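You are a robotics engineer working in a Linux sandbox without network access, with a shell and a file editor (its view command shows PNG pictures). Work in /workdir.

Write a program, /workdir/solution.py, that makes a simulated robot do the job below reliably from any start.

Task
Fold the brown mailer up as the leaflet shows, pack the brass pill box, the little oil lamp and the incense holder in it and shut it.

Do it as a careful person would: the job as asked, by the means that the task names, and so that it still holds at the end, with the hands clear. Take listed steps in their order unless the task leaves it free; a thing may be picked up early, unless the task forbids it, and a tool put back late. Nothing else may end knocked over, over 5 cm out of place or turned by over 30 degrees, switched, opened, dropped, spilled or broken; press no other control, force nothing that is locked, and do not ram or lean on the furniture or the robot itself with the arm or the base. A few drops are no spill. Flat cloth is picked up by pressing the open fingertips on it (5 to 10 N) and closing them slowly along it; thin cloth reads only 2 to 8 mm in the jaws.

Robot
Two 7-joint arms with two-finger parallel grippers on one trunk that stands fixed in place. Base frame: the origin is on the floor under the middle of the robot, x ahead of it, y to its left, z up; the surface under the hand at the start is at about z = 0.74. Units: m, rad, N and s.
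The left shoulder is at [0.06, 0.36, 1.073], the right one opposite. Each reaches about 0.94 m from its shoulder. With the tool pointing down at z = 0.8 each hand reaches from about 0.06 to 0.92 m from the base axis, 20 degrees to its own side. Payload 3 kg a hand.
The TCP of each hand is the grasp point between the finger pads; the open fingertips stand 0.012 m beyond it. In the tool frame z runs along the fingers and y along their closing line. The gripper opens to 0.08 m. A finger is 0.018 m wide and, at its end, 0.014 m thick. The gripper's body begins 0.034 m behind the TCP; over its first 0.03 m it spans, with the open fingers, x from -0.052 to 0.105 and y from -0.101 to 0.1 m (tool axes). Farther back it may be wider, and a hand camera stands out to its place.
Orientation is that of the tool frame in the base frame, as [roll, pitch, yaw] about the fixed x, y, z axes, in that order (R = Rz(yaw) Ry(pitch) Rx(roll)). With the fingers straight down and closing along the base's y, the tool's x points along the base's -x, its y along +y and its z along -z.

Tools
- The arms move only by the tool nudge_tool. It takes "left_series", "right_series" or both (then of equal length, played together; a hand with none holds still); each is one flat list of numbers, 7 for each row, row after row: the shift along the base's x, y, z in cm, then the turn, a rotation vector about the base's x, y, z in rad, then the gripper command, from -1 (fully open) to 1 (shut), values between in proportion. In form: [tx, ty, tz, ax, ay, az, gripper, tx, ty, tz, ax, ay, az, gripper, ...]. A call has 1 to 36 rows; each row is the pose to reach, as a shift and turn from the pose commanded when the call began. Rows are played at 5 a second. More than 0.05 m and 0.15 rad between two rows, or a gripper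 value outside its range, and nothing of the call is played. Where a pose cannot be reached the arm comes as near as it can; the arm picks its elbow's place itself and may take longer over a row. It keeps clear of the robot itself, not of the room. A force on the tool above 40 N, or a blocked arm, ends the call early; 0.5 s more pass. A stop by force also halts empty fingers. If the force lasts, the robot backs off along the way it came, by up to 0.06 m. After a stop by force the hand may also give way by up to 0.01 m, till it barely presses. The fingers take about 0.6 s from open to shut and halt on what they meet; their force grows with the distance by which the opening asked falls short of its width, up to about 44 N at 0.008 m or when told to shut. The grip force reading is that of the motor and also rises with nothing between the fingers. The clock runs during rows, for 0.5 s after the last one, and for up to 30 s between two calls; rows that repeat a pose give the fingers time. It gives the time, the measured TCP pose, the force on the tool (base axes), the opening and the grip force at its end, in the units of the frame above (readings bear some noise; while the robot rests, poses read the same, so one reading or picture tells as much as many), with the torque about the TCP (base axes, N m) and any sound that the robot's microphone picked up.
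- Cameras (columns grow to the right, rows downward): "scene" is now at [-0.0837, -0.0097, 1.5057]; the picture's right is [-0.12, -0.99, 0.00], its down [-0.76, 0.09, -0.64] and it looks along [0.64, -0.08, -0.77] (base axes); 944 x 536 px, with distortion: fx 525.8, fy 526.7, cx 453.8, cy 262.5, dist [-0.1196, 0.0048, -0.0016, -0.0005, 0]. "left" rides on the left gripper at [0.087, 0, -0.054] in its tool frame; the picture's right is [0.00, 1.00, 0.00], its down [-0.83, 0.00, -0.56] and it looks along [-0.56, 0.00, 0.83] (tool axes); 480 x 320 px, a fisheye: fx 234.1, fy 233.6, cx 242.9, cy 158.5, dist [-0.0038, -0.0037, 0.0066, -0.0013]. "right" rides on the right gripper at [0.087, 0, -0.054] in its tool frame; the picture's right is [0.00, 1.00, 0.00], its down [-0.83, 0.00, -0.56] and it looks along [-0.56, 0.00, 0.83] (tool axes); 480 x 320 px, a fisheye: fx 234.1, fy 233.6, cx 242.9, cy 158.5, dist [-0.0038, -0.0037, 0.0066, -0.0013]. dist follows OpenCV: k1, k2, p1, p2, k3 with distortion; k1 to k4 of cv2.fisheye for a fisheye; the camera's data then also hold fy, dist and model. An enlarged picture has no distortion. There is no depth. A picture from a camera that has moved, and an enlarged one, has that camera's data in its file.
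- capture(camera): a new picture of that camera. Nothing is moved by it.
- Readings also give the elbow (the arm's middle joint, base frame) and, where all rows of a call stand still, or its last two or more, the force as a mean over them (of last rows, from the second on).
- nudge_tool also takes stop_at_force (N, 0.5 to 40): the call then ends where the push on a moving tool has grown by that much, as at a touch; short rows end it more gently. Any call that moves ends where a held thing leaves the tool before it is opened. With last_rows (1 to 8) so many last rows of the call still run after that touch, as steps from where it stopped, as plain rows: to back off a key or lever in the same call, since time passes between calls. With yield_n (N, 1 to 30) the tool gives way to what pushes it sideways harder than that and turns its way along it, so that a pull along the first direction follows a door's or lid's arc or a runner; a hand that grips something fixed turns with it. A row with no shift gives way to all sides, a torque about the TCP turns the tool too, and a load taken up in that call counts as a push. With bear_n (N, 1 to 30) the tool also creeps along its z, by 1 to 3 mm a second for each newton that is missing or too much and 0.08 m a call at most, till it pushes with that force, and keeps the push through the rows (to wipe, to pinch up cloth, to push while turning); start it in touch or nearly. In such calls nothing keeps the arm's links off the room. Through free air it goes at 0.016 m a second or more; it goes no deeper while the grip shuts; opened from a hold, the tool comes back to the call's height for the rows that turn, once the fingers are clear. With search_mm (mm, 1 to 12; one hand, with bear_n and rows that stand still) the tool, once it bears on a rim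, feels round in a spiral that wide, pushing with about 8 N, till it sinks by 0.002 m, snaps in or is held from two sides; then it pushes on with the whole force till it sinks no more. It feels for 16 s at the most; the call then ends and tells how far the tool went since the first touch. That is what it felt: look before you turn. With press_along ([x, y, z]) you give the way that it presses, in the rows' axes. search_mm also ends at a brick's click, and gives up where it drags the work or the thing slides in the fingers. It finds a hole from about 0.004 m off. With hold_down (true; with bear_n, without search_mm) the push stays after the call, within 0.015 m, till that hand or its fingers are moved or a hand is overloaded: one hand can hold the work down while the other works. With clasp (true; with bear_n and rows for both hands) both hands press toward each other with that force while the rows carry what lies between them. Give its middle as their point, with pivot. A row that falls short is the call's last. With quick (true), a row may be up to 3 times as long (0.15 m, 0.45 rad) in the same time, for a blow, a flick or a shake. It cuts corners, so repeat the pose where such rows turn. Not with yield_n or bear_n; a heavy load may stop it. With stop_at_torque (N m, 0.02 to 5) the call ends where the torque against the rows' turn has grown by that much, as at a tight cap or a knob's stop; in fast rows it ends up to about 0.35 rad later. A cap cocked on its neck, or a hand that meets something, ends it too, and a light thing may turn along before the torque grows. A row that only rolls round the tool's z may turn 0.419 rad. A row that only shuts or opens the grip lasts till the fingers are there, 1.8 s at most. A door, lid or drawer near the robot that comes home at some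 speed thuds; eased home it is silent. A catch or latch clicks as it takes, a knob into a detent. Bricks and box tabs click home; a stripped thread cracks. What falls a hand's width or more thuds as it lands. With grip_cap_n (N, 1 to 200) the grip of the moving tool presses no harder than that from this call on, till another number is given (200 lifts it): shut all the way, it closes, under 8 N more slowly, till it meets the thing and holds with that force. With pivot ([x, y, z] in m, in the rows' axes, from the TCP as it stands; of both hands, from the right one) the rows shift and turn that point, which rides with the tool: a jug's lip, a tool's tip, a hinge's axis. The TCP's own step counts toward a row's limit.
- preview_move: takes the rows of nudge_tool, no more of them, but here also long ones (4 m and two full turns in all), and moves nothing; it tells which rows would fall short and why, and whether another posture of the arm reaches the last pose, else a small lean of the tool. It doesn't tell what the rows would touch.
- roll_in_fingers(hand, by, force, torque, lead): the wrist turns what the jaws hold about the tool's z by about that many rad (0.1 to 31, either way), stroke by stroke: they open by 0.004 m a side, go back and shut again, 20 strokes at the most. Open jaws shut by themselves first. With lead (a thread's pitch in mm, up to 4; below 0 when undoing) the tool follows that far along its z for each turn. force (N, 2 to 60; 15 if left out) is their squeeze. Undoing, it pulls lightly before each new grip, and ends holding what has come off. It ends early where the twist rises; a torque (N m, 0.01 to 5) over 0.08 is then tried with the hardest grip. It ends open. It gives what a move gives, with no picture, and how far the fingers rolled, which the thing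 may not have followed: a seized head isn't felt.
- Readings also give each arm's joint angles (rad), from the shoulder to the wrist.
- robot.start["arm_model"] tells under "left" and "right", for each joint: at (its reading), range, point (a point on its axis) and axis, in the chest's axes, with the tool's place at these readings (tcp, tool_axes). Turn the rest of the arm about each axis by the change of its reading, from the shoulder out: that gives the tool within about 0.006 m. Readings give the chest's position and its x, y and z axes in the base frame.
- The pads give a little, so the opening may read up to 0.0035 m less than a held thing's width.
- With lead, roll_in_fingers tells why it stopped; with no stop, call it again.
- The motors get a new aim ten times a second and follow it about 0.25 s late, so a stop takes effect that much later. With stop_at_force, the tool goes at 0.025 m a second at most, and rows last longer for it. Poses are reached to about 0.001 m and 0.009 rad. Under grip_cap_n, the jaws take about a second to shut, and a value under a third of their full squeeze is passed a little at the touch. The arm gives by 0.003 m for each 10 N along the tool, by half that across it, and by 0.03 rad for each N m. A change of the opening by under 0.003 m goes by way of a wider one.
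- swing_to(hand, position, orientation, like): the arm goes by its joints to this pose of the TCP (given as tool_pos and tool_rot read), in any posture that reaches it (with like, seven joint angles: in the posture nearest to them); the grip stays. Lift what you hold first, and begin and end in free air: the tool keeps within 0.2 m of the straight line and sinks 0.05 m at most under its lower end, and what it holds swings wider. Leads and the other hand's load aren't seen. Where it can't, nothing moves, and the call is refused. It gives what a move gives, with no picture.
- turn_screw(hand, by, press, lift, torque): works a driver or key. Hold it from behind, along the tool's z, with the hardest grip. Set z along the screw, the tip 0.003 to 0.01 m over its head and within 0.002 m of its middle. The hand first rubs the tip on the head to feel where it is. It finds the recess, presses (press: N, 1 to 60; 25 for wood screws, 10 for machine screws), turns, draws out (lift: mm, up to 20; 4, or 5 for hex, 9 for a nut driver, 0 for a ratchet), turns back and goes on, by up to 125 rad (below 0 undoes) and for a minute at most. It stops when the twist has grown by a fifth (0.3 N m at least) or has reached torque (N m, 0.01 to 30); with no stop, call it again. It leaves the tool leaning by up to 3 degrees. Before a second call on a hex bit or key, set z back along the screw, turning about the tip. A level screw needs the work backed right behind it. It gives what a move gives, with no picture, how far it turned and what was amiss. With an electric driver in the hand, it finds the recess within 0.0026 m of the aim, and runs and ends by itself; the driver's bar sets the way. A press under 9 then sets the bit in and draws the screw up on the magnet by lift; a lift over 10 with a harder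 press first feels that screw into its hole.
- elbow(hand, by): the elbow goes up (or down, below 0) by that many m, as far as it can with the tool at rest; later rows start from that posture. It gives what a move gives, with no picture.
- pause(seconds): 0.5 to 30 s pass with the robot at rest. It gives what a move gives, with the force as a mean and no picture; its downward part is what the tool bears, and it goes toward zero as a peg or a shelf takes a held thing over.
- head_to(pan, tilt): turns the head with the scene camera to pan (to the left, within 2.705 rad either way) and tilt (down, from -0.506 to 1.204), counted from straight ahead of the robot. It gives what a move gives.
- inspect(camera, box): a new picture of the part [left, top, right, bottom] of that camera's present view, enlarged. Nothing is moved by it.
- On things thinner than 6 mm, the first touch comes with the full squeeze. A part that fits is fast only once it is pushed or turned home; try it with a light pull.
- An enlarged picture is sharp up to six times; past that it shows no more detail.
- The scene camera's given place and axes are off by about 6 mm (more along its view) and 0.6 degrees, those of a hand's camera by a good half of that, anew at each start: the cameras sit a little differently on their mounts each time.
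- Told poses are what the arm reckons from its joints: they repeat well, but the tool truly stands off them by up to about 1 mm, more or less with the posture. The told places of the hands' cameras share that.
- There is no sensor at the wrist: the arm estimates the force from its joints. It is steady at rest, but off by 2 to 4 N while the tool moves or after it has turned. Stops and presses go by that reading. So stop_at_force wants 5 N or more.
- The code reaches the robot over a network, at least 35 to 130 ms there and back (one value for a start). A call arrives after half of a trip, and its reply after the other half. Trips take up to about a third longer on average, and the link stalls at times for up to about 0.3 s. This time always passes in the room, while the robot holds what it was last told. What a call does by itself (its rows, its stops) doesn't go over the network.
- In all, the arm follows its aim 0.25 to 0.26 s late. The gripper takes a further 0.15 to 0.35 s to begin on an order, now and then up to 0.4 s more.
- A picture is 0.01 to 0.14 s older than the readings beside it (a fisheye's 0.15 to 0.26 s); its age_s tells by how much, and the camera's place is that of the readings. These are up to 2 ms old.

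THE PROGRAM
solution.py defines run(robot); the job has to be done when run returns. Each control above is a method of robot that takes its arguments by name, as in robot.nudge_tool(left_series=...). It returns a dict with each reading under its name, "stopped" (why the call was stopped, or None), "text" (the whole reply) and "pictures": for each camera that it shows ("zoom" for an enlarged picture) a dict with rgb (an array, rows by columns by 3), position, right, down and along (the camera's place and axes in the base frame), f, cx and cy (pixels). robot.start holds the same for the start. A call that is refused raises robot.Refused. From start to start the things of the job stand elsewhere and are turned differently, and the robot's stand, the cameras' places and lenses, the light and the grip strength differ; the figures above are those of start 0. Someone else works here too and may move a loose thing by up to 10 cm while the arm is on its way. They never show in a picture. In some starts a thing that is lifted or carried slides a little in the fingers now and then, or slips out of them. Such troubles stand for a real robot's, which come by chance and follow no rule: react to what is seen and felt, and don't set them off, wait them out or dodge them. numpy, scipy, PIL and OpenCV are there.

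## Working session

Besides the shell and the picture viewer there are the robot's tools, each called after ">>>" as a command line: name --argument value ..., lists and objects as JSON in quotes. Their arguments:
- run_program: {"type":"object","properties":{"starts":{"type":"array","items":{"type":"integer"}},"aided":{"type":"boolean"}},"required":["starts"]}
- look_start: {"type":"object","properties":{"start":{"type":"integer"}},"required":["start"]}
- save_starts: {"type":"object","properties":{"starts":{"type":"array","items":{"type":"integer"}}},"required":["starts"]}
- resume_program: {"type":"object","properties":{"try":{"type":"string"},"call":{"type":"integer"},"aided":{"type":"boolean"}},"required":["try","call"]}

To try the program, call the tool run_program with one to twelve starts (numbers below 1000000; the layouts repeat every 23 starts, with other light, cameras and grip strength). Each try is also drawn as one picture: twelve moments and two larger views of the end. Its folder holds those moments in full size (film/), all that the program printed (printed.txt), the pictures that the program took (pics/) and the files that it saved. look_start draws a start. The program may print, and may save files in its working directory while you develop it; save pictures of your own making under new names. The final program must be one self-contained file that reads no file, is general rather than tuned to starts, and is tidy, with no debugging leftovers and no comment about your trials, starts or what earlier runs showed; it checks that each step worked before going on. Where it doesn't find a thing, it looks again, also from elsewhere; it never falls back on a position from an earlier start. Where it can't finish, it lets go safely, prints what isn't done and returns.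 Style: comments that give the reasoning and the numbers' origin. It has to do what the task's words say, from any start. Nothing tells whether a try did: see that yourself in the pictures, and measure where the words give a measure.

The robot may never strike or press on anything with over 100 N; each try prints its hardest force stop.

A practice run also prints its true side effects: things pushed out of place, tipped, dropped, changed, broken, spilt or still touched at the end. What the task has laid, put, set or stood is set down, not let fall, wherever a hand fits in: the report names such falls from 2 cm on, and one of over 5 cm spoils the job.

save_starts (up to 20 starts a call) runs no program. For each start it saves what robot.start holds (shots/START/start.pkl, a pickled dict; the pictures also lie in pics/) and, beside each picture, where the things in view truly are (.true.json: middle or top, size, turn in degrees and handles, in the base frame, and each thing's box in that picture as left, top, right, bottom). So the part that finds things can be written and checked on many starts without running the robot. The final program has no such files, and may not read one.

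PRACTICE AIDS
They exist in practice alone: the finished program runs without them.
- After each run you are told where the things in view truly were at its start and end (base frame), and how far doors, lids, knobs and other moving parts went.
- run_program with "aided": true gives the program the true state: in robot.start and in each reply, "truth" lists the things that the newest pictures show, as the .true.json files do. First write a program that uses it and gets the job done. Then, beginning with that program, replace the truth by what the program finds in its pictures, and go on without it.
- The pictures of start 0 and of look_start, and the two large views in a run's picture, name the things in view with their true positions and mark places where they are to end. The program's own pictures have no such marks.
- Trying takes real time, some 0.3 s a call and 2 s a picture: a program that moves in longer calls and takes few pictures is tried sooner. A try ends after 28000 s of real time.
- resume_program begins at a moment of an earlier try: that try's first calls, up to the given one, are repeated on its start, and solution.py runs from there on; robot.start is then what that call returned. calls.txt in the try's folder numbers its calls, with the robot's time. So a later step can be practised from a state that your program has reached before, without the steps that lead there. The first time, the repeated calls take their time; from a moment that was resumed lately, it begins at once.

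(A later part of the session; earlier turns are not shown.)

View /tmp/v71.png

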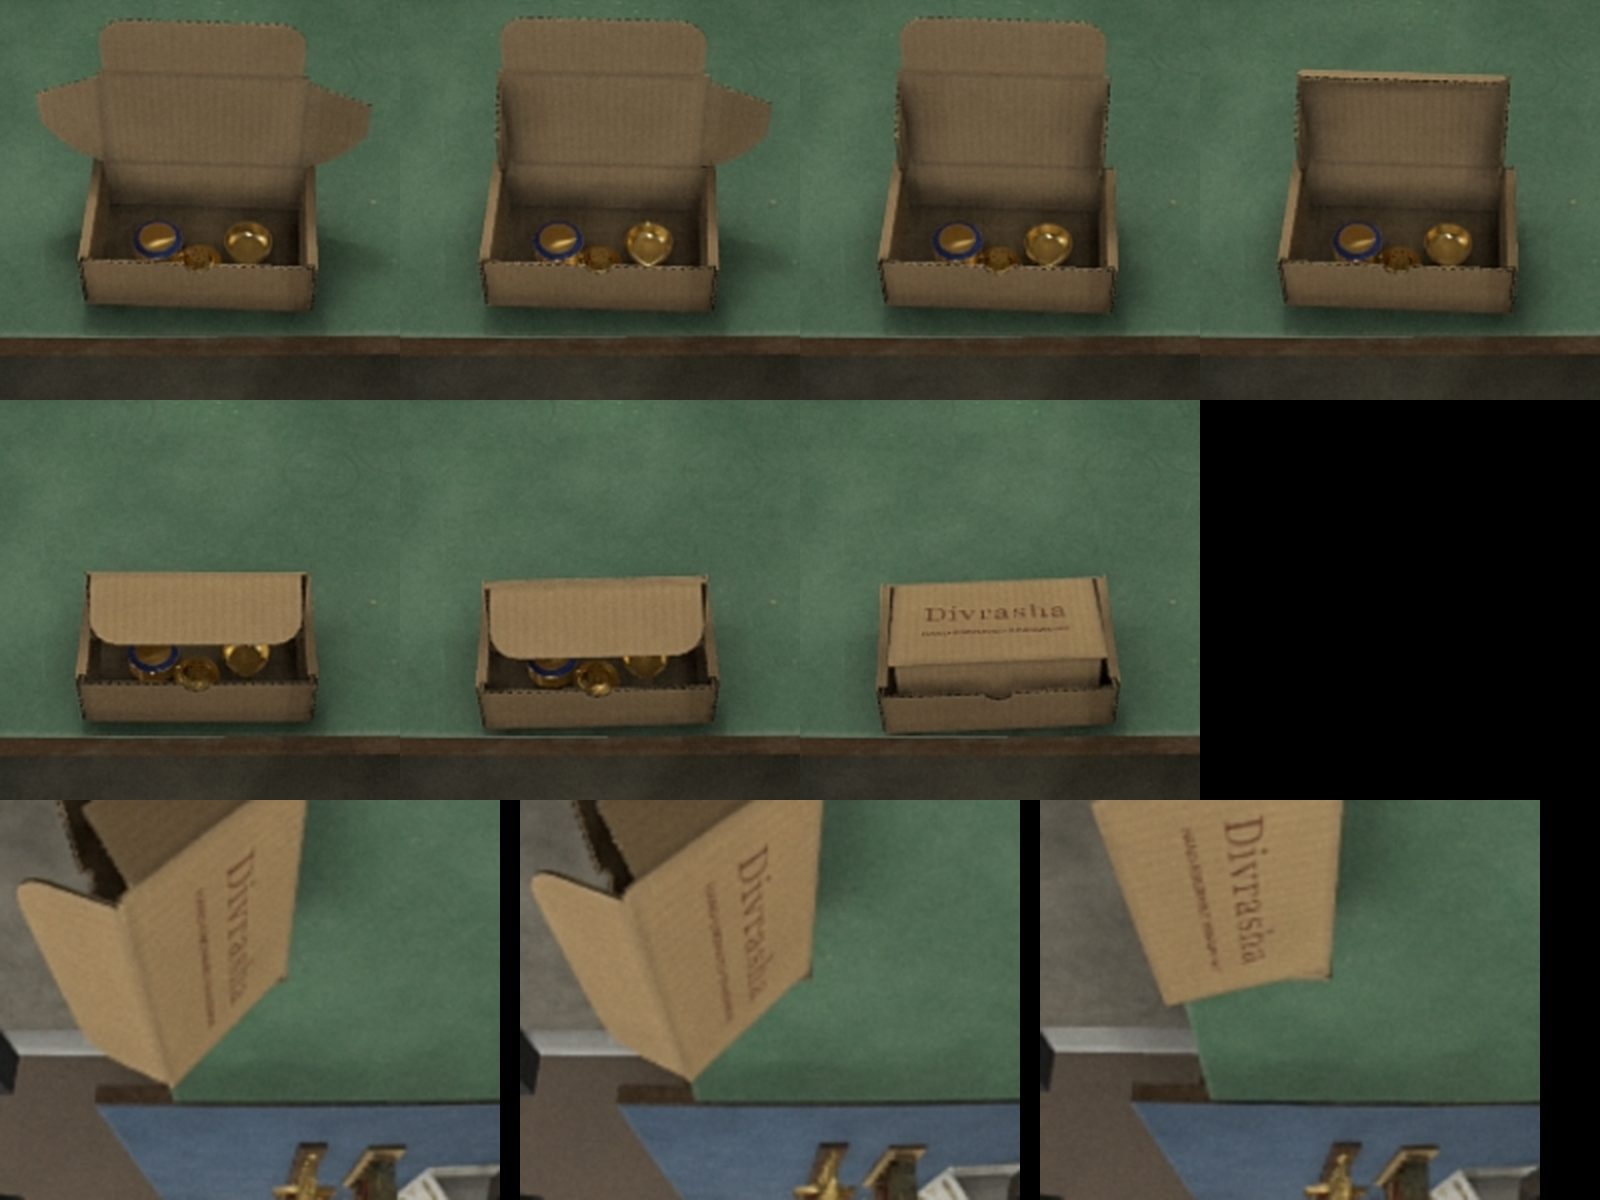

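```bash
cd /workdir && sed -n 690,975p solution.py
```

```text
        """Pick up the thing near xy and hand it to destination(side, thing, its place). If it is
        gone or slips, the hand withdraws; the next look shows where it is."""
        side = LEFT if xy[1] > 0 else RIGHT
        try:
            found = self.examine(side, xy)
            if found:
                destination(side, *found)
            else:
                self.empty.append(xy)
        except Stopped as why:
            print("trying again:", why)
            with suppress(Stopped):
                self.release(side, self.width(side) + 0.007, 0.06)

    def make_room(self, target):
        """Put aside the things that lie where the folding needs room."""
        parked = []                      # the hands know these places better than the scene camera sees them
        for _ in range(10):
            area = self.work_area(target)
            in_the_way = [p for p in self.loose_things() if self.plan.sample(area, p[None])[0] > 0.5
                          and all(np.linalg.norm(p - place) > 0.035 for place in parked)]
            if not in_the_way:
                return
            outermost = max(in_the_way, key=lambda p: abs(p[1]))
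            self.handle(outermost, lambda *found: parked.append(self.put_aside(area, *found)))
            self.look()
        raise Failed("a thing is still in the way")

    def hidden_things(self):
        """Search the table from above with the hand cameras, which also see behind the mailer."""
        places = []
        for side in HAND:
            self.go({side: self.over(side, [0.1, side * 0.3], aim(side, 150), OPEN, 0.3) + [STAY] * 2})
            plan = self.view_hand(side, self.box.to_base([0.2, side * 0.3, 0]), 0.45, 0.002)
            places += plan.things(plan.distance(~plan.fill([self.table_top])) > 0.008, plan.silhouette(self.box, self.folds))
            self.stand_back(side)
        return places

    def pack(self):
        """The holder goes in first, since the fingers that bring the others pass over its base."""
        packed, known = set(), []

        def put_in(side, thing, xy, spout):
            packed.discard(thing)
            if beyond_reach(side, xy) > -0.008:      # near the robot a leaning wrist would wind up
                return self.put_aside(self.work_area(self.box), side, thing, xy, spout)
            known.append((thing, xy))
            if thing != HOLDER and HOLDER not in packed and len(known) < 6:     # but it doesn't wait for ever
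                return
            _, height, lowest, (u, v) = THINGS[thing]
            beside = (-0.01, side * 0.29)
            lift = self.pick_up(side, thing, xy, spout, self.box.to_base([*beside, 0])[:2])
            # A thing may slip, so it stays low until it has to pass over the wall.
            self.carry(side, [(*beside, lift), (-0.01, side * 0.22, 0.02), (-0.01, side * 0.17, 0.04),
                              (-0.01, side * 0.15, 0.078)], step=0.025)
            packed.add(thing)            # from here on, what slips falls into the box or is seen again
            self.carry(side, [(-0.01, v, 0.078), (u, v, 0.04)], step=0.025)
            self.carry(side, [(u, v, lowest - height)], step=0.008)
            self.release(side, self.width(side) + 0.007, 0.07)
            self.go({side: [(np.array([-0.025, way, CLEAR]), None, None) for way in (v, side * 0.28)]})
        for _ in range(12):
            loose = self.loose_things() or (len(packed) < len(THINGS) and self.hidden_things())
            if not loose:
                break
            later = [xy for thing, xy in known if thing != HOLDER and HOLDER not in packed]
            waiting = [p for p in loose if all(np.linalg.norm(p - xy) > 0.03 for xy in later)]
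            self.handle(min(waiting or loose, key=lambda p: p[1]), put_in)
            self.look("lid")
        if loose or len(packed) < len(THINGS):
            raise Failed("not all things are found and packed")


class Folding(Handling):
    """The moves that fold the mailer. Creases spring back to three fifths of their largest fold,
    so each is folded well beyond where it is to stay."""

    def work_place(self):
        """Where the blank is folded: before the robot, square to the table's edge and jutting over it."""
        x, slope = self.plan.front_edge()
        return Frame(x + HALF_DEPTH + WALL - OVERHANG, 0, -np.degrees(slope))

    def slide_to(self, target):
        """Slide the flat blank to the target frame. A shut hand in each of two opposite corners
        between an ear and a side panel holds it in every direction without any friction."""
        axes = {side: aim(side, 180) for side in HAND}

        def corner(side, gap, z, ear_gap=None):
            sign = -1 if side == front else 1
            return np.array([sign * (HALF_DEPTH + FINGER_WIDTH / 2 + gap),
                             side * (EAR_EDGE + FINGER_THICK + (ear_gap or gap) - 0.001), TIP + z])
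        front = RIGHT if self.box.yaw > 0 else LEFT     # this front corner is well on the table
        for _ in range(3):                              # the blank may have been moved while the hands came
            self.go({s: self.over(s, corner(s, 0.018, 0), axes[s], SHUT) + [STAY] * 2 for s in HAND})
            plan, expected = self.view_hand(front, self.box.to_base([0.08, 0, 0]), 0.36, 0.002), self.box
            found = plan.search(plan.fill([self.table_top]), self.box, {}, range(-20, 21, 4), 0.12)
            self.box = plan.fit(found, {})[0]
            if self.box.near(expected, 0.03, 4):
                break
        # Fingertips that scrape along the table trip the force stop, so they glide at half the card's height.
        z = 0.0017
        self.go({s: [(corner(s, 0.018, 0.05), axes[s], None), (corner(s, 0.018, 0.006), None, None), STAY] for s in HAND})
        self.go({s: [(corner(s, 0.018, z), None, None), STAY] for s in HAND}, step=0.002)
        # They close in on the ears first, or they would catch on a step in the side panel's edge.
        gaps = ((0.018, 0.003), (0, 0.003), (0, 0))
        self.go({s: [(corner(s, gap, z, ear_gap), None, None) for gap, ear_gap in gaps] + [STAY] for s in HAND}, step=0.005)
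        if (self.force(LEFT) - self.force(RIGHT)) @ self.box.axes[:, 1] > 22:      # seated, each feels 6 N at most
            raise Stopped("the fingers are not seated in the blank's corners")
        start = self.box
        # The last turn is pushed by way of the side panels, whose long lever leaves the least play.
        beyond = Frame(target.x, target.y, target.yaw + front * 3)
        frames = [start.toward(beyond, t) for t in np.linspace(0.1, 1, 10)] + [beyond.toward(target, 0.5), target]
        self.go({s: [(start.from_base(frame.to_base(corner(s, 0, z))), turn("z", frame.yaw - start.yaw) @ axes[s], None)
                     for frame in frames] + [STAY] for s in HAND}, step=0.01)
        self.box = target
        self.go({s: [(corner(s, 0.005, 0.004), None, None), (corner(s, 0.005, 0.03), None, None)] for s in HAND}, step=0.01)

    def line_up(self):
        """The hands place the blank more exactly than the scene camera sees, so the camera is
        corrected by it, till the blank is seen where it was put and where it belongs."""
        for _ in range(7):
            self.make_room(self.work_place())
            target = self.work_place()
            try:
                self.slide_to(target)
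            except Stopped as why:
                print("trying again:", why)
                self.withdraw()
                self.look()
                continue
            self.look()
            agreed = self.box.near(target, 0.004, 1.5)
            if self.box.near(target, 0.035, 3):
                self.calibrate(target)
            if agreed and self.box.near(self.work_place(), 0.004, 1.5):
                return self.make_room(target)
        raise Failed("the blank does not lie at the table's edge")

    def fold_front_wall(self):
        """The wall's edge overhangs the table. The right hand comes up under it, leaning so that
        the edge rests on the fingers' slope, and carries it over while the left holds the floor."""
        R, width = aim(RIGHT, 180, back=-35), 0.06      # the open fingers span the thumb notch

        def pusher(angle):
            along = np.array([-np.cos(np.radians(angle)), 0, np.sin(np.radians(angle))])
            outward = np.array([-along[2], 0, along[0]])
            edge = np.array([-HALF_DEPTH, 0, CARD / 2]) + WALL * along + CARD / 2 * outward
            # Up to 55 degrees the edge lies 12 mm up the fingers; then their tips push the wall's face.
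            inward = R[:, 2] if angle < 55 else -along
            return edge + 0.012 * inward - R @ [-FINGER_WIDTH / 2, 0, TIP], R, width
        flat = self.folds.get("front wall", 0) < 25     # else there is room under its edge already
        if flat and not self.box.near(self.work_place(), 0.006, 2):
            self.line_up()
        first = 0 if flat else 20
        p = pusher(first)[0] - flat * 0.022 * UP
        # The wrist leans only before the robot's middle; nearer its shoulder the elbow can't bend enough.
        self.go({RIGHT: self.over(RIGHT, [-0.06, 0], aim(RIGHT, 180), width) + [
            (p + [0.02, 0, 0.1], R, width), (p + [-0.02, 0, 0.05], R, width), (p + [-0.02, 0, 0], R, width)]})
        self.press(LEFT, 0.02, 0, aim(LEFT, 0, back=18), width, 0.005)
        self.go({RIGHT: [(p, R, width)]})
        self.go({RIGHT: [pusher(a) for a in (*range(first, 100, 5), *range(102, 155, 4))] + SETTING}, step=0.006)
        self.go({RIGHT: [pusher(a) for a in range(150, 60, -8)]})
        self.let_go(LEFT)
        self.go({RIGHT: [(self.at(RIGHT) + [-0.01, 0, 0.03], None, None), ([-0.09, -0.03, CLEAR], aim(RIGHT, 180), None)],
                 LEFT: [(self.at(LEFT) + 0.07 * UP, None, None), ([0.02, 0.25, CLEAR], aim(LEFT, 60), None)]})

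    def pinch(self, side, p, R):
        """Shut the fingers on a single layer of card at (p, R)."""
        self.go({side: [(p, R, 0.015), STAY, (p, R, SHUT)] + [STAY] * 4})
        if not 0.0015 < self.width(side) < 0.005:
            raise Stopped("the fingers missed the card")

    def pinch_front_wall(self, side, v, out=0):
        """Take the front wall between the fingers; this stands it upright and draws the blank in line."""
        R, p = aim(side, 90, out=out), np.array([-HALF_DEPTH, v, 0.05])
        self.go({side: self.over(side, p - [0.008, 0, 0], R, 0.06) + [(p - [0.008, 0, 0], R, 0.06), STAY]})
        self.pinch(side, p, R)
        return p, R

    @staticmethod
    def rolled(p, R, pivot, angle):
        """The way point at which a hand that pinches at (p, R) has rolled the blank about the line v = pivot."""
        edge, roll = np.array([0, pivot, 0]), turn("u", angle)
        return edge + roll @ (p - edge), roll @ R, SHUT

    def fold_back_wall(self):
        """The left hand tips the blank up by its front wall, so that the right hand can reach
        under the lid's wing from the side and, as a level peg, carry lid and back wall over."""
        R_peg = aim(RIGHT, 270, out=80)

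        def peg(angle, v=-0.107):
            reach = np.interp(angle, [50, 100], [0.136, 0.122])
            along = np.array([np.cos(np.radians(angle)), 0, np.sin(np.radians(angle))])
            outward = np.array([along[2], 0, -along[0]])
            half = abs(outward[0]) * FINGER_THICK + abs(outward[2]) * FINGER_WIDTH / 2
            tips = np.array([HALF_DEPTH, v, CARD / 2]) + reach * along + (half + CARD / 2) * outward
            return tips - TIP * R_peg[:, 2], R_peg, SHUT
        R_hook = aim(RIGHT, 270, out=45)
        hook = standing(R_hook, SHUT, 0.187, -WING_EDGE + 0.01, 0.003)
        self.go({RIGHT: self.over(RIGHT, [0.0, -0.3], aim(RIGHT, 180), SHUT, 0.16)
                 + [(hook + [0, -0.04, 0.1], R_hook, SHUT)]})
        if self.folds.get("back wall", 0) < 35:
            p, R = self.pinch_front_wall(LEFT, 0.03)
            self.go({LEFT: [self.rolled(p, R, PANEL_EDGE, -8), STAY]}, step=0.01)
            self.go({RIGHT: [(hook + [0, -0.04, 0], None, None), (hook, None, None), STAY]})
            self.go({RIGHT: [peg(30), STAY], LEFT: [(p, R, SHUT)]}, step=0.008)
            self.go({LEFT: [(None, None, 0.05), STAY, STAY]})
            # The fresh crease is stiff, and only a hand on the floor keeps the blank from tipping.
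            self.press(LEFT, -0.012, 0, aim(LEFT, 180, back=-10), 0.06, 0.005)
            self.go({RIGHT: [peg(a) for a in range(35, 101, 5)] + [STAY] * 20})
            self.go({RIGHT: [peg(a) for a in range(95, 34, -5)]})
            self.let_go(LEFT)
        else:
            self.go({RIGHT: [peg(30, -0.18), peg(30)]})
        # Beyond upright the lid sweeps over the floor, so the side panel is held instead.
        self.press(LEFT, 0, 0.2, aim(LEFT, 90, out=18), 0.074, 0.008)
        self.go({RIGHT: [peg(a) for a in (*range(40, 131, 5), 134, 138, 142)] + SETTING})
        self.go({RIGHT: [peg(a) for a in range(140, 64, -5)] + [peg(65, -0.2)]})
        self.let_go(LEFT)

    def hold_front_wall(self, side):
        """Pinch the front wall near this side, leaning out to leave the other hand room."""
        walled = self.folds.get(HAND[side] + " side wall", 0) > 45
        p, R = self.pinch_front_wall(side, side * (0.05 if walled else 0.07), out=30)
        self.go({side: [(p - 0.001 * UP, R, SHUT)]})
        self.pressing.add(side)
        return p, R

    def release_front_wall(self, side):
        self.pressing.discard(side)
        here = self.at(side)
        # The wrist stands up on the way out, or it would come too near its own shoulder.
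        self.go({side: [(None, None, 0.045), STAY, STAY, (here + [0, side * 0.03, 0.05], None, None),
                        (here + [0, side * 0.2, 0.1], aim(side, 90), None)]})

    def fold_ears(self, side):
        """Swing both ears of this side far into the box, each with one finger of the open hand."""
        def finger(end, R, toward, angle, radius, back=0.0):
            """The finger that lies toward the given direction, against the outside of the front
            (end -1) or back (1) ear at this angle."""
            a = np.radians(angle)
            along = np.array([-end * np.sin(a), side * np.cos(a), 0])
            outward = np.array([end * np.cos(a), side * np.sin(a), 0])
            corners = np.array([[x * FINGER_WIDTH / 2, y * FINGER_THICK / 2, 0] for x in (-1, 1) for y in (-1, 1)]) @ R.T
            hinge = np.array([end * HALF_DEPTH + back, side * EAR_HINGE, 0.041])
            tip = hinge + radius * along + (CARD / 2 - (corners @ outward).min()) * outward
            return tip - R @ [0, np.sign(R[:, 1] @ toward) * (OPEN + FINGER_THICK) / 2, TIP], R, OPEN

        def front(angle):
            return finger(-1, aim(side, 180), [0, -side, 0], angle, 0.036)

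        def back(angle):
            # The lid's wing overhangs this ear, so the hand leans out and passes beside the wing.
            leaning = np.interp(angle, [0, 90], [0.012, 0.004])     # the back wall leans till the finger drags it up
            return finger(1, aim(side, 270, back=-8, out=60), [1, 0, 0], angle, 0.045, leaning)
        self.hold_front_wall(-side)
        start = front(-45)
        self.go({side: self.over(side, *start) + [start]})
        self.go({side: [front(a) for a in range(-40, 141, 10)] + SETTING})
        self.go({side: [front(a) for a in range(130, 59, -10)]})
        p, R, _ = start = back(-15)
        outside = p + [0, side * 0.045, 0]
        self.go({side: self.over(side, outside - [0.06, -side * 0.03, 0], R, OPEN, 0.11) + [(outside, R, None), start]})
        self.go({side: [back(a) for a in range(-10, 131, 10)] + SETTING})
        self.go({side: [back(a) for a in range(120, 59, -10)] + [(back(60)[0] + [0, side * 0.06, 0.06], None, None)]})
        self.release_front_wall(-side)
        self.held_at = self.box

    def raise_side_wall(self, side):
        """The other hand rolls the blank by its front wall, so that this one gets under the side
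        panel and stands it up."""
        R = turn("z", side * 12) @ aim(side, 270, out=45)

        def hook(angle):
            a = np.radians(angle)
            along, outward = np.array([0, side * np.cos(a), np.sin(a)]), np.array([0, side * np.sin(a), -np.cos(a)])
            edge = np.array([-0.01, side * HALF_WIDTH, CARD / 2]) + (PANEL_EDGE - HALF_WIDTH) * along + CARD / 2 * outward
            return edge + 0.015 * (R[:, 2] if angle < 45 else -along) - R @ [FINGER_WIDTH / 2, 0, TIP], R, SHUT
        p, R_grip = self.hold_front_wall(-side)
        outside = hook(11)[0] + [0, side * 0.035, 0]
        # It rolls on its far edge till the near one is 0.04 m up.
        far_edge = HALF_WIDTH if self.folds.get(HAND[-side] + " side wall", 0) > 45 else PANEL_EDGE
        self.go({side: self.over(side, outside, R, SHUT) + [(outside, R, SHUT)]})
        roll = side * np.degrees(0.04 / (PANEL_EDGE + far_edge))
        self.go({-side: [self.rolled(p, R_grip, -side * far_edge, roll), STAY]}, step=0.01)
        self.go({side: [hook(11), STAY]}, step=0.01)
        self.go({-side: [(p - 0.001 * UP, R_grip, SHUT)], side: [hook(20)]}, step=0.005)
```

```bash
cd /workdir && cat dev/mk.sh dev/y_dev.py dev/z_run.py dev/off.py; cat runs/061_start71/pics/404_left.json
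```

```text
#!/bin/bash
# mk.sh [first step] [call] [last step] [runfile]
cd /workdir/dev; (cat a_core.py b_sight.py c_job.py d_things.py e_fold.py f_flow.py y_dev.py; printf '\n\nFIRST, CALL, LAST = %s, %s, %s\n' ${1:-0} ${2:-0} ${3:-99}; cat ${4:-z_run.py}) > /workdir/solution.py; python -m py_compile /workdir/solution.py


import builtins


def print(*a):
    with open('log.txt', 'a') as f: builtins.print(*a, file=f)


class Dev(Job):
    truth = {}; fresh = []; quiet = ()

    def note(self):
        T = self.reading.get('truth') or []
        self.fresh = [t['name'].replace('brown mailer ', '') for t in T]
        for n, t in zip(self.fresh, T): self.truth[n] = t

    def log(self, tag):
        self.note(); np.set_printoptions(precision=0, suppress=True, linewidth=200)
        f = lambda v: ','.join('%d' % round(x) for x in v)
        arms = ' '.join('%s F%s w%.0f q%.1f/%.1f' % (HAND[s][0], f(self.force(s) @ self.box.axes), self.width(s) * 1000, *self.reading[HAND[s] + '_joint angles'][4:6]) for s in HAND)
        line = [tag, '|', arms]
        if 'brown mailer' in self.truth:
            m = self.truth['brown mailer']
            ab = lambda n: ''.join(w[0] for w in n.split()) if n != 'lid' else n
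            last = self.__dict__.setdefault('last', {})
            now = {n: self.truth[n]['now'] for n in sorted(self.fresh) if 'now' in self.truth[n] and abs(self.truth[n]['now'] - last.get(n, 0)) > 1.5}
            last.update(now)
            line += ['| box', f(self.box.from_base(m['centre'])[:2] * 1000), 'y%d' % round(m['yaw'] + 90 - self.box.yaw), 't%.0f' % m['tilt'] if m['tilt'] else '', *('%s=%.0f' % (ab(n), a) for n, a in now.items())]
        print(*line, *[l for l in self.reading.get('text', '').split('\n') if 'heard' in l], '#%d' % self.robot.n)

    def seen(self, box, folds, free, share):
        self.note(); m = self.truth.get('brown mailer')
        err = 'err %.1f,%.1f,%.1f' % ((box.x - m['centre'][0]) * 1e3, (box.y - m['centre'][1]) * 1e3, box.yaw - m['yaw'] - 90) if m else ''
        print('seen %.3f,%.3f,%.1f' % (box.x, box.y, box.yaw), 'share %.2f' % share, err, *('%s=%.0f' % (n, folds[n]) for n in free), '#%d' % self.robot.n, 'q', [round(self.reading[h + '_joint angles'][i], 1) for h in ('left', 'right') for i in (0, 2)])

    def examined(self, views, error, xy):
        self.note(); t = [t for n, t in self.truth.items() if views[0][0] in n]
        print('exam', views[0][0], views[1][0] == views[0][0], xy.round(3).tolist(), 'cam', (error * 1e3).round(1).tolist(), 'err', t and ((xy - t[0]['centre'][:2]) * 1e3).round(1).tolist())


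class Counted:
    def __init__(self, robot, n=0):
        self.r, self.n, self.start, self.Refused = robot, n, robot.start, robot.Refused

    def __getattr__(self, name):
        def call(**kw):
            self.n += 1
            try: r = getattr(self.r, name)(**kw)
            except self.Refused as e: print('!! refused #%d' % self.n, name, str(e)[:200]); raise
            if name == 'swing_to': print('swing', kw['hand'], np.round(r[kw['hand'] + '_joint angles'], 1).tolist(), '%.1f' % r['time'])
            if r.get('stopped') or 'out of reach' in r.get('text', ''): print('!! #%d' % self.n, name, r.get('stopped'), [l[:200] for l in r['text'].split('\n') if 'reach' in l])
            return r
        return call


def preview(j, paths):
    series = {}
    for side, path in paths.items():
        p0, R0, _ = j.goal[side]
        series[HAND[side] + "_series"] = [float(n) for p, R, w in path for n in (*(j.box.to_base(p) - p0) * 100, *Rotation.from_matrix(j.box.axes @ R @ R0.T).as_rotvec(), 0)]
    try:
        return j.robot.preview_move(**series)["text"]
    except j.robot.Refused as e:
        return 'REF ' + str(e)


STAGE = [{}, {}, {"front wall": 87, "left front ear": -18, "right front ear": -18}, {"back wall": 75},
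         {"left front ear": 82, "right front ear": 82, "left back ear": 75, "right back ear": 75, "back wall": 70},
         {"front wall": 90, "back wall": 90, **{"right " + n: 90 for n in ("front ear", "back ear", "side wall", "wall top", "inner wall")}},
         {"left " + n: 90 for n in ("front ear", "back ear", "side wall", "wall top", "inner wall")}, {}, {"left wing": 93, "right wing": 93}, {"flap": 52}]


def run(robot, first=FIRST, n=CALL):
    j = Dev(Counted(robot, n))
    if first:
        for d in STAGE[:first + 1]: j.folds.update(d)
        j.box = Frame(0.5, 0, 0); j.look(); m = j.truth['brown mailer']; j.calibrate(Frame(*m['centre'][:2], m['yaw'] + 90))
    for name, step in j.steps()[first:LAST]:
        print('==', name, '#%d' % j.robot.n)
        try:
            step()
        except Failed as why:
            import traceback
            print('FAILED', name, why, '#%d' % j.robot.n, [f.name + ':%d' % f.lineno for f in traceback.extract_tb(why.__traceback__)][2:]); j.log('failed'); builtins.print('FAILED', name, why); return
    j.log('end'); builtins.print('done')
import sys, json, glob, re, pickle
exec(''.join(open('/workdir/dev/'+f).read() for f in 'a_core.py b_sight.py c_job.py d_things.py e_fold.py f_flow.py'.split()))
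def load(f):
    d=json.load(open(f[:-4]+'.json')); d['rgb']=cv2.imread(f)[...,::-1].copy()
    for k in ('position','right','down','along'): d[k]=np.array(d[k])
    return d
def show(plan,ground,sils):
    e=plan.evidence(ground); im=np.dstack([(e>0)*160,(e<0)*120+(e>0)*120,(e>0)*200]).astype(np.uint8)
    im=cv2.resize(im,None,fx=2,fy=2,interpolation=cv2.INTER_NEAREST)
    for s,c in zip(sils,((255,255,0),(0,0,255),(255,255,255))):
        cv2.drawContours(im,cv2.findContours(cv2.resize(s.astype(np.uint8),None,fx=2,fy=2,interpolation=cv2.INTER_NEAREST),cv2.RETR_LIST,cv2.CHAIN_APPROX_NONE)[0],-1,c,1)
    return im
def left_looks(run):
    """(left picture, scene picture before, box, logged line)"""
    L=open(run+'/log.txt').read().split('\n'); pics=sorted(glob.glob(run+'/pics/*.png')); out=[]
    calls=[l.split()[0] for l in open(run+'/calls.txt') if 'capture' in l]; pics=[p for p in pics if '/000_' not in p]
    shots=[p for p in pics]
    for i,l in enumerate(L):
        if l.startswith('from left'):
            seen=[x for x in L[:i] if x.startswith('seen')][-1]
            out.append((l,Frame(*map(float,seen.split()[1].split(','))),int(l.split('#')[-1])))
    return out,pics,calls
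def at_call(run,n):
    calls=[l.split()[0] for l in open(run+'/calls.txt') if 'capture' in l]; pics=[p for p in sorted(glob.glob(run+'/pics/*.png')) if '/000_' not in p]
    i=calls.index(str(n)); return load(pics[i]), load([p for p in pics[:i+1] if 'scene' in p][-1])
{"position": [0.4853, 0.2604, 1.0195], "right": [0.999, 0.0451, 0.0017], "down": [0.0181, -0.4329, 0.9012], "along": [0.0414, -0.9003, -0.4333], "f": 234.1, "cx": 242.9, "cy": 158.5, "fy": 233.6, "dist": [-0.0038, -0.0037, 0.0066, -0.0013], "model": "fisheye", "age_s": 0.172}
```

```bash
cd /workdir && cat dev/reach.py | head -60; ls runs/061_start71/pics/*.png | xargs -n1 basename | tr '\n' ' '; grep -h "^seen" runs/05[89]_start*/log.txt | grep -E "flap=|wing=" | cut -c1-90 | head -60
```

```text
import sys, pickle, numpy as np, traceback
src=''.join(open(f).read() for f in 'a_core.py b_sight.py c_job.py d_things.py e_fold.py f_flow.py'.split())
exec(src)
import kin
q=np.array(kin.M['right']['at']); 
for q4 in (3.037,0.467):
    q[3]=q4; print('wrist distance at q4',q4, np.linalg.norm(kin.fk('right',q)[2][4]-[0.06,-0.36,1.073]).round(3))
class Mock(Job):
    def log(self,*a): pass
    def width(self,side): return 0.003
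    def position(self,side): return self.goal[side][0] if side in self.goal else Job.position(self,side)
    def play(self, paths, step=0.035, **o):
        paths = {**{side: [STAY] for side in self.pressing}, **paths}
        rows=self.rows(paths,step)
        for s,r in rows.items():
            ds=[]
            for p,R,w in r:
                f=p-0.207*R[:,2]-[0.06,s*0.36,1.073]; par=f@R[:,2]; perp=np.sqrt(f@f-par**2)
                ds.append(np.hypot(perp-0.088,par))
            if min(ds)<LIM or max(ds)>0.68:
                fr=[f.name+':%d'%f.lineno for f in traceback.extract_stack() if f.filename=='<string>' and f.name!='go']
                print('  ',HAND[s],'%.3f %.3f'%(min(ds),max(ds)),'row',int(np.argmin(ds)),'of',len(ds),fr, r[int(np.argmin(ds))][0].round(3))
            self.goal[s]=r[-1]
        self.reading=dict(self.reading,text='click click')
class Rb: start=pickle.load(open('/workdir/shots/7/start.pkl','rb'))
LIM=float(sys.argv[2]) if len(sys.argv)>2 else 0.28
j=Mock(Rb()); j.box=Frame(float(sys.argv[1]),0,0); j.work_place=lambda: j.box
def do(f,*a,**folds):
    j.stand_back(LEFT,RIGHT); f(*a); j.stand_back(LEFT,RIGHT); j.folds.update({k.replace('_',' '):v for k,v in folds.items()})
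do(j.fold_front_wall); do(j.fold_back_wall); do(lambda:(j.fold_ears(LEFT),j.fold_ears(RIGHT)))
do(j.raise_side_wall,RIGHT,right_side_wall=48); do(j.lock_side_wall,RIGHT); do(j.raise_side_wall,LEFT,left_side_wall=48); do(j.lock_side_wall,LEFT)
do(j.fold_wing,LEFT); do(j.fold_wing,RIGHT); do(j.fold_flap,LEFT,flap=52); do(j.tuck_in,LEFT)
000_left.png 000_right.png 000_scene.png 003_scene.png 005_left.png 008_left.png 020_scene.png 022_right.png 025_right.png 037_scene.png 039_right.png 042_right.png 055_scene.png 057_left.png 066_scene.png 067_scene.png 069_right.png 078_scene.png 079_scene.png 081_right.png 090_scene.png 091_scene.png 108_scene.png 133_scene.png 164_scene.png 165_scene.png 167_left.png 182_scene.png 183_scene.png 203_scene.png 217_scene.png 218_scene.png 237_scene.png 239_right.png 241_right.png 243_scene.png 245_right.png 247_right.png 260_scene.png 262_right.png 264_right.png 277_scene.png 279_left.png 281_left.png 288_scene.png 290_left.png 292_left.png 304_scene.png 315_scene.png 326_scene.png 333_scene.png 356_scene.png 358_left.png 379_scene.png 381_left.png 402_scene.png 404_left.png seen 0.489,0.003,2.2 share 0.92 err -0.8,-1.7,0.2 left wing=108 lid=1 #230 q [0.2, -0.7, -
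seen 0.488,0.003,1.8 share 0.91 err -0.7,-1.9,-0.2 right wing=95 lid=1 #240 q [0.2, -0.7, 
seen 0.493,0.004,1.0 share 0.90 err -0.2,-1.5,-0.0 flap=64 lid=2 #247 q [0.2, -0.6, -0.4, 
seen 0.538,0.008,-1.0 share 0.93 err -1.1,1.8,-0.0 left wing=94 lid=1 #223 q [0.6, -1.1, -
seen 0.537,0.009,-1.7 share 0.93 err -0.4,0.9,-0.7 right wing=96 lid=0 #233 q [0.6, -1.0, 
seen 0.540,0.009,-2.9 share 1.00 err -1.0,0.8,0.1 flap=63 lid=0 #240 q [0.5, -0.9, -0.2, -
seen 0.534,0.003,-2.4 share 0.97 err 0.3,0.5,-0.4 left wing=96 lid=-1 #247 q [0.6, -1.0, 0
seen 0.533,0.003,-2.5 share 1.00 err 0.3,-0.6,0.5 right wing=95 lid=-1 #257 q [0.5, -1.0, 
seen 0.534,0.003,-2.3 share 0.99 err -0.1,0.1,0.7 flap=53 lid=-2 #264 q [0.4, -0.9, 0.1, -
seen 0.488,0.004,0.4 share 0.99 err -0.6,1.1,-0.6 left wing=95 lid=-0 #247 q [0.7, -1.2, -
seen 0.486,0.005,0.3 share 0.99 err -1.0,1.0,0.3 right wing=97 lid=-1 #257 q [0.7, -1.2, -
seen 0.486,0.005,0.2 share 0.79 err -0.8,0.9,0.2 flap=52 lid=-7 #264 q [0.6, -1.1, -0.2, -
seen 0.541,0.001,-0.8 share 0.99 err -0.6,-0.0,-0.8 left wing=96 lid=-0 #281 q [0.3, -0.8,
seen 0.539,0.002,-1.1 share 1.00 err -0.6,0.2,-0.1 right wing=97 lid=0 #292 q [0.2, -0.6, 
seen 0.546,0.002,-2.1 share 1.00 err -0.7,-0.2,-0.1 flap=59 lid=1 #299 q [0.1, -0.6, 0.3, 
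seen 0.479,-0.007,1.0 share 0.91 err 0.9,-3.3,-0.0 left wing=96 lid=-2 #273 q [0.8, -1.2, 
seen 0.478,-0.007,0.8 share 0.86 err 1.4,-3.7,-0.2 right wing=93 lid=-2 #283 q [0.7, -1.2,
seen 0.487,-0.007,0.5 share 0.83 err 1.5,-3.6,0.5 flap=52 lid=-3 #290 q [0.6, -1.1, 0.9, -
```

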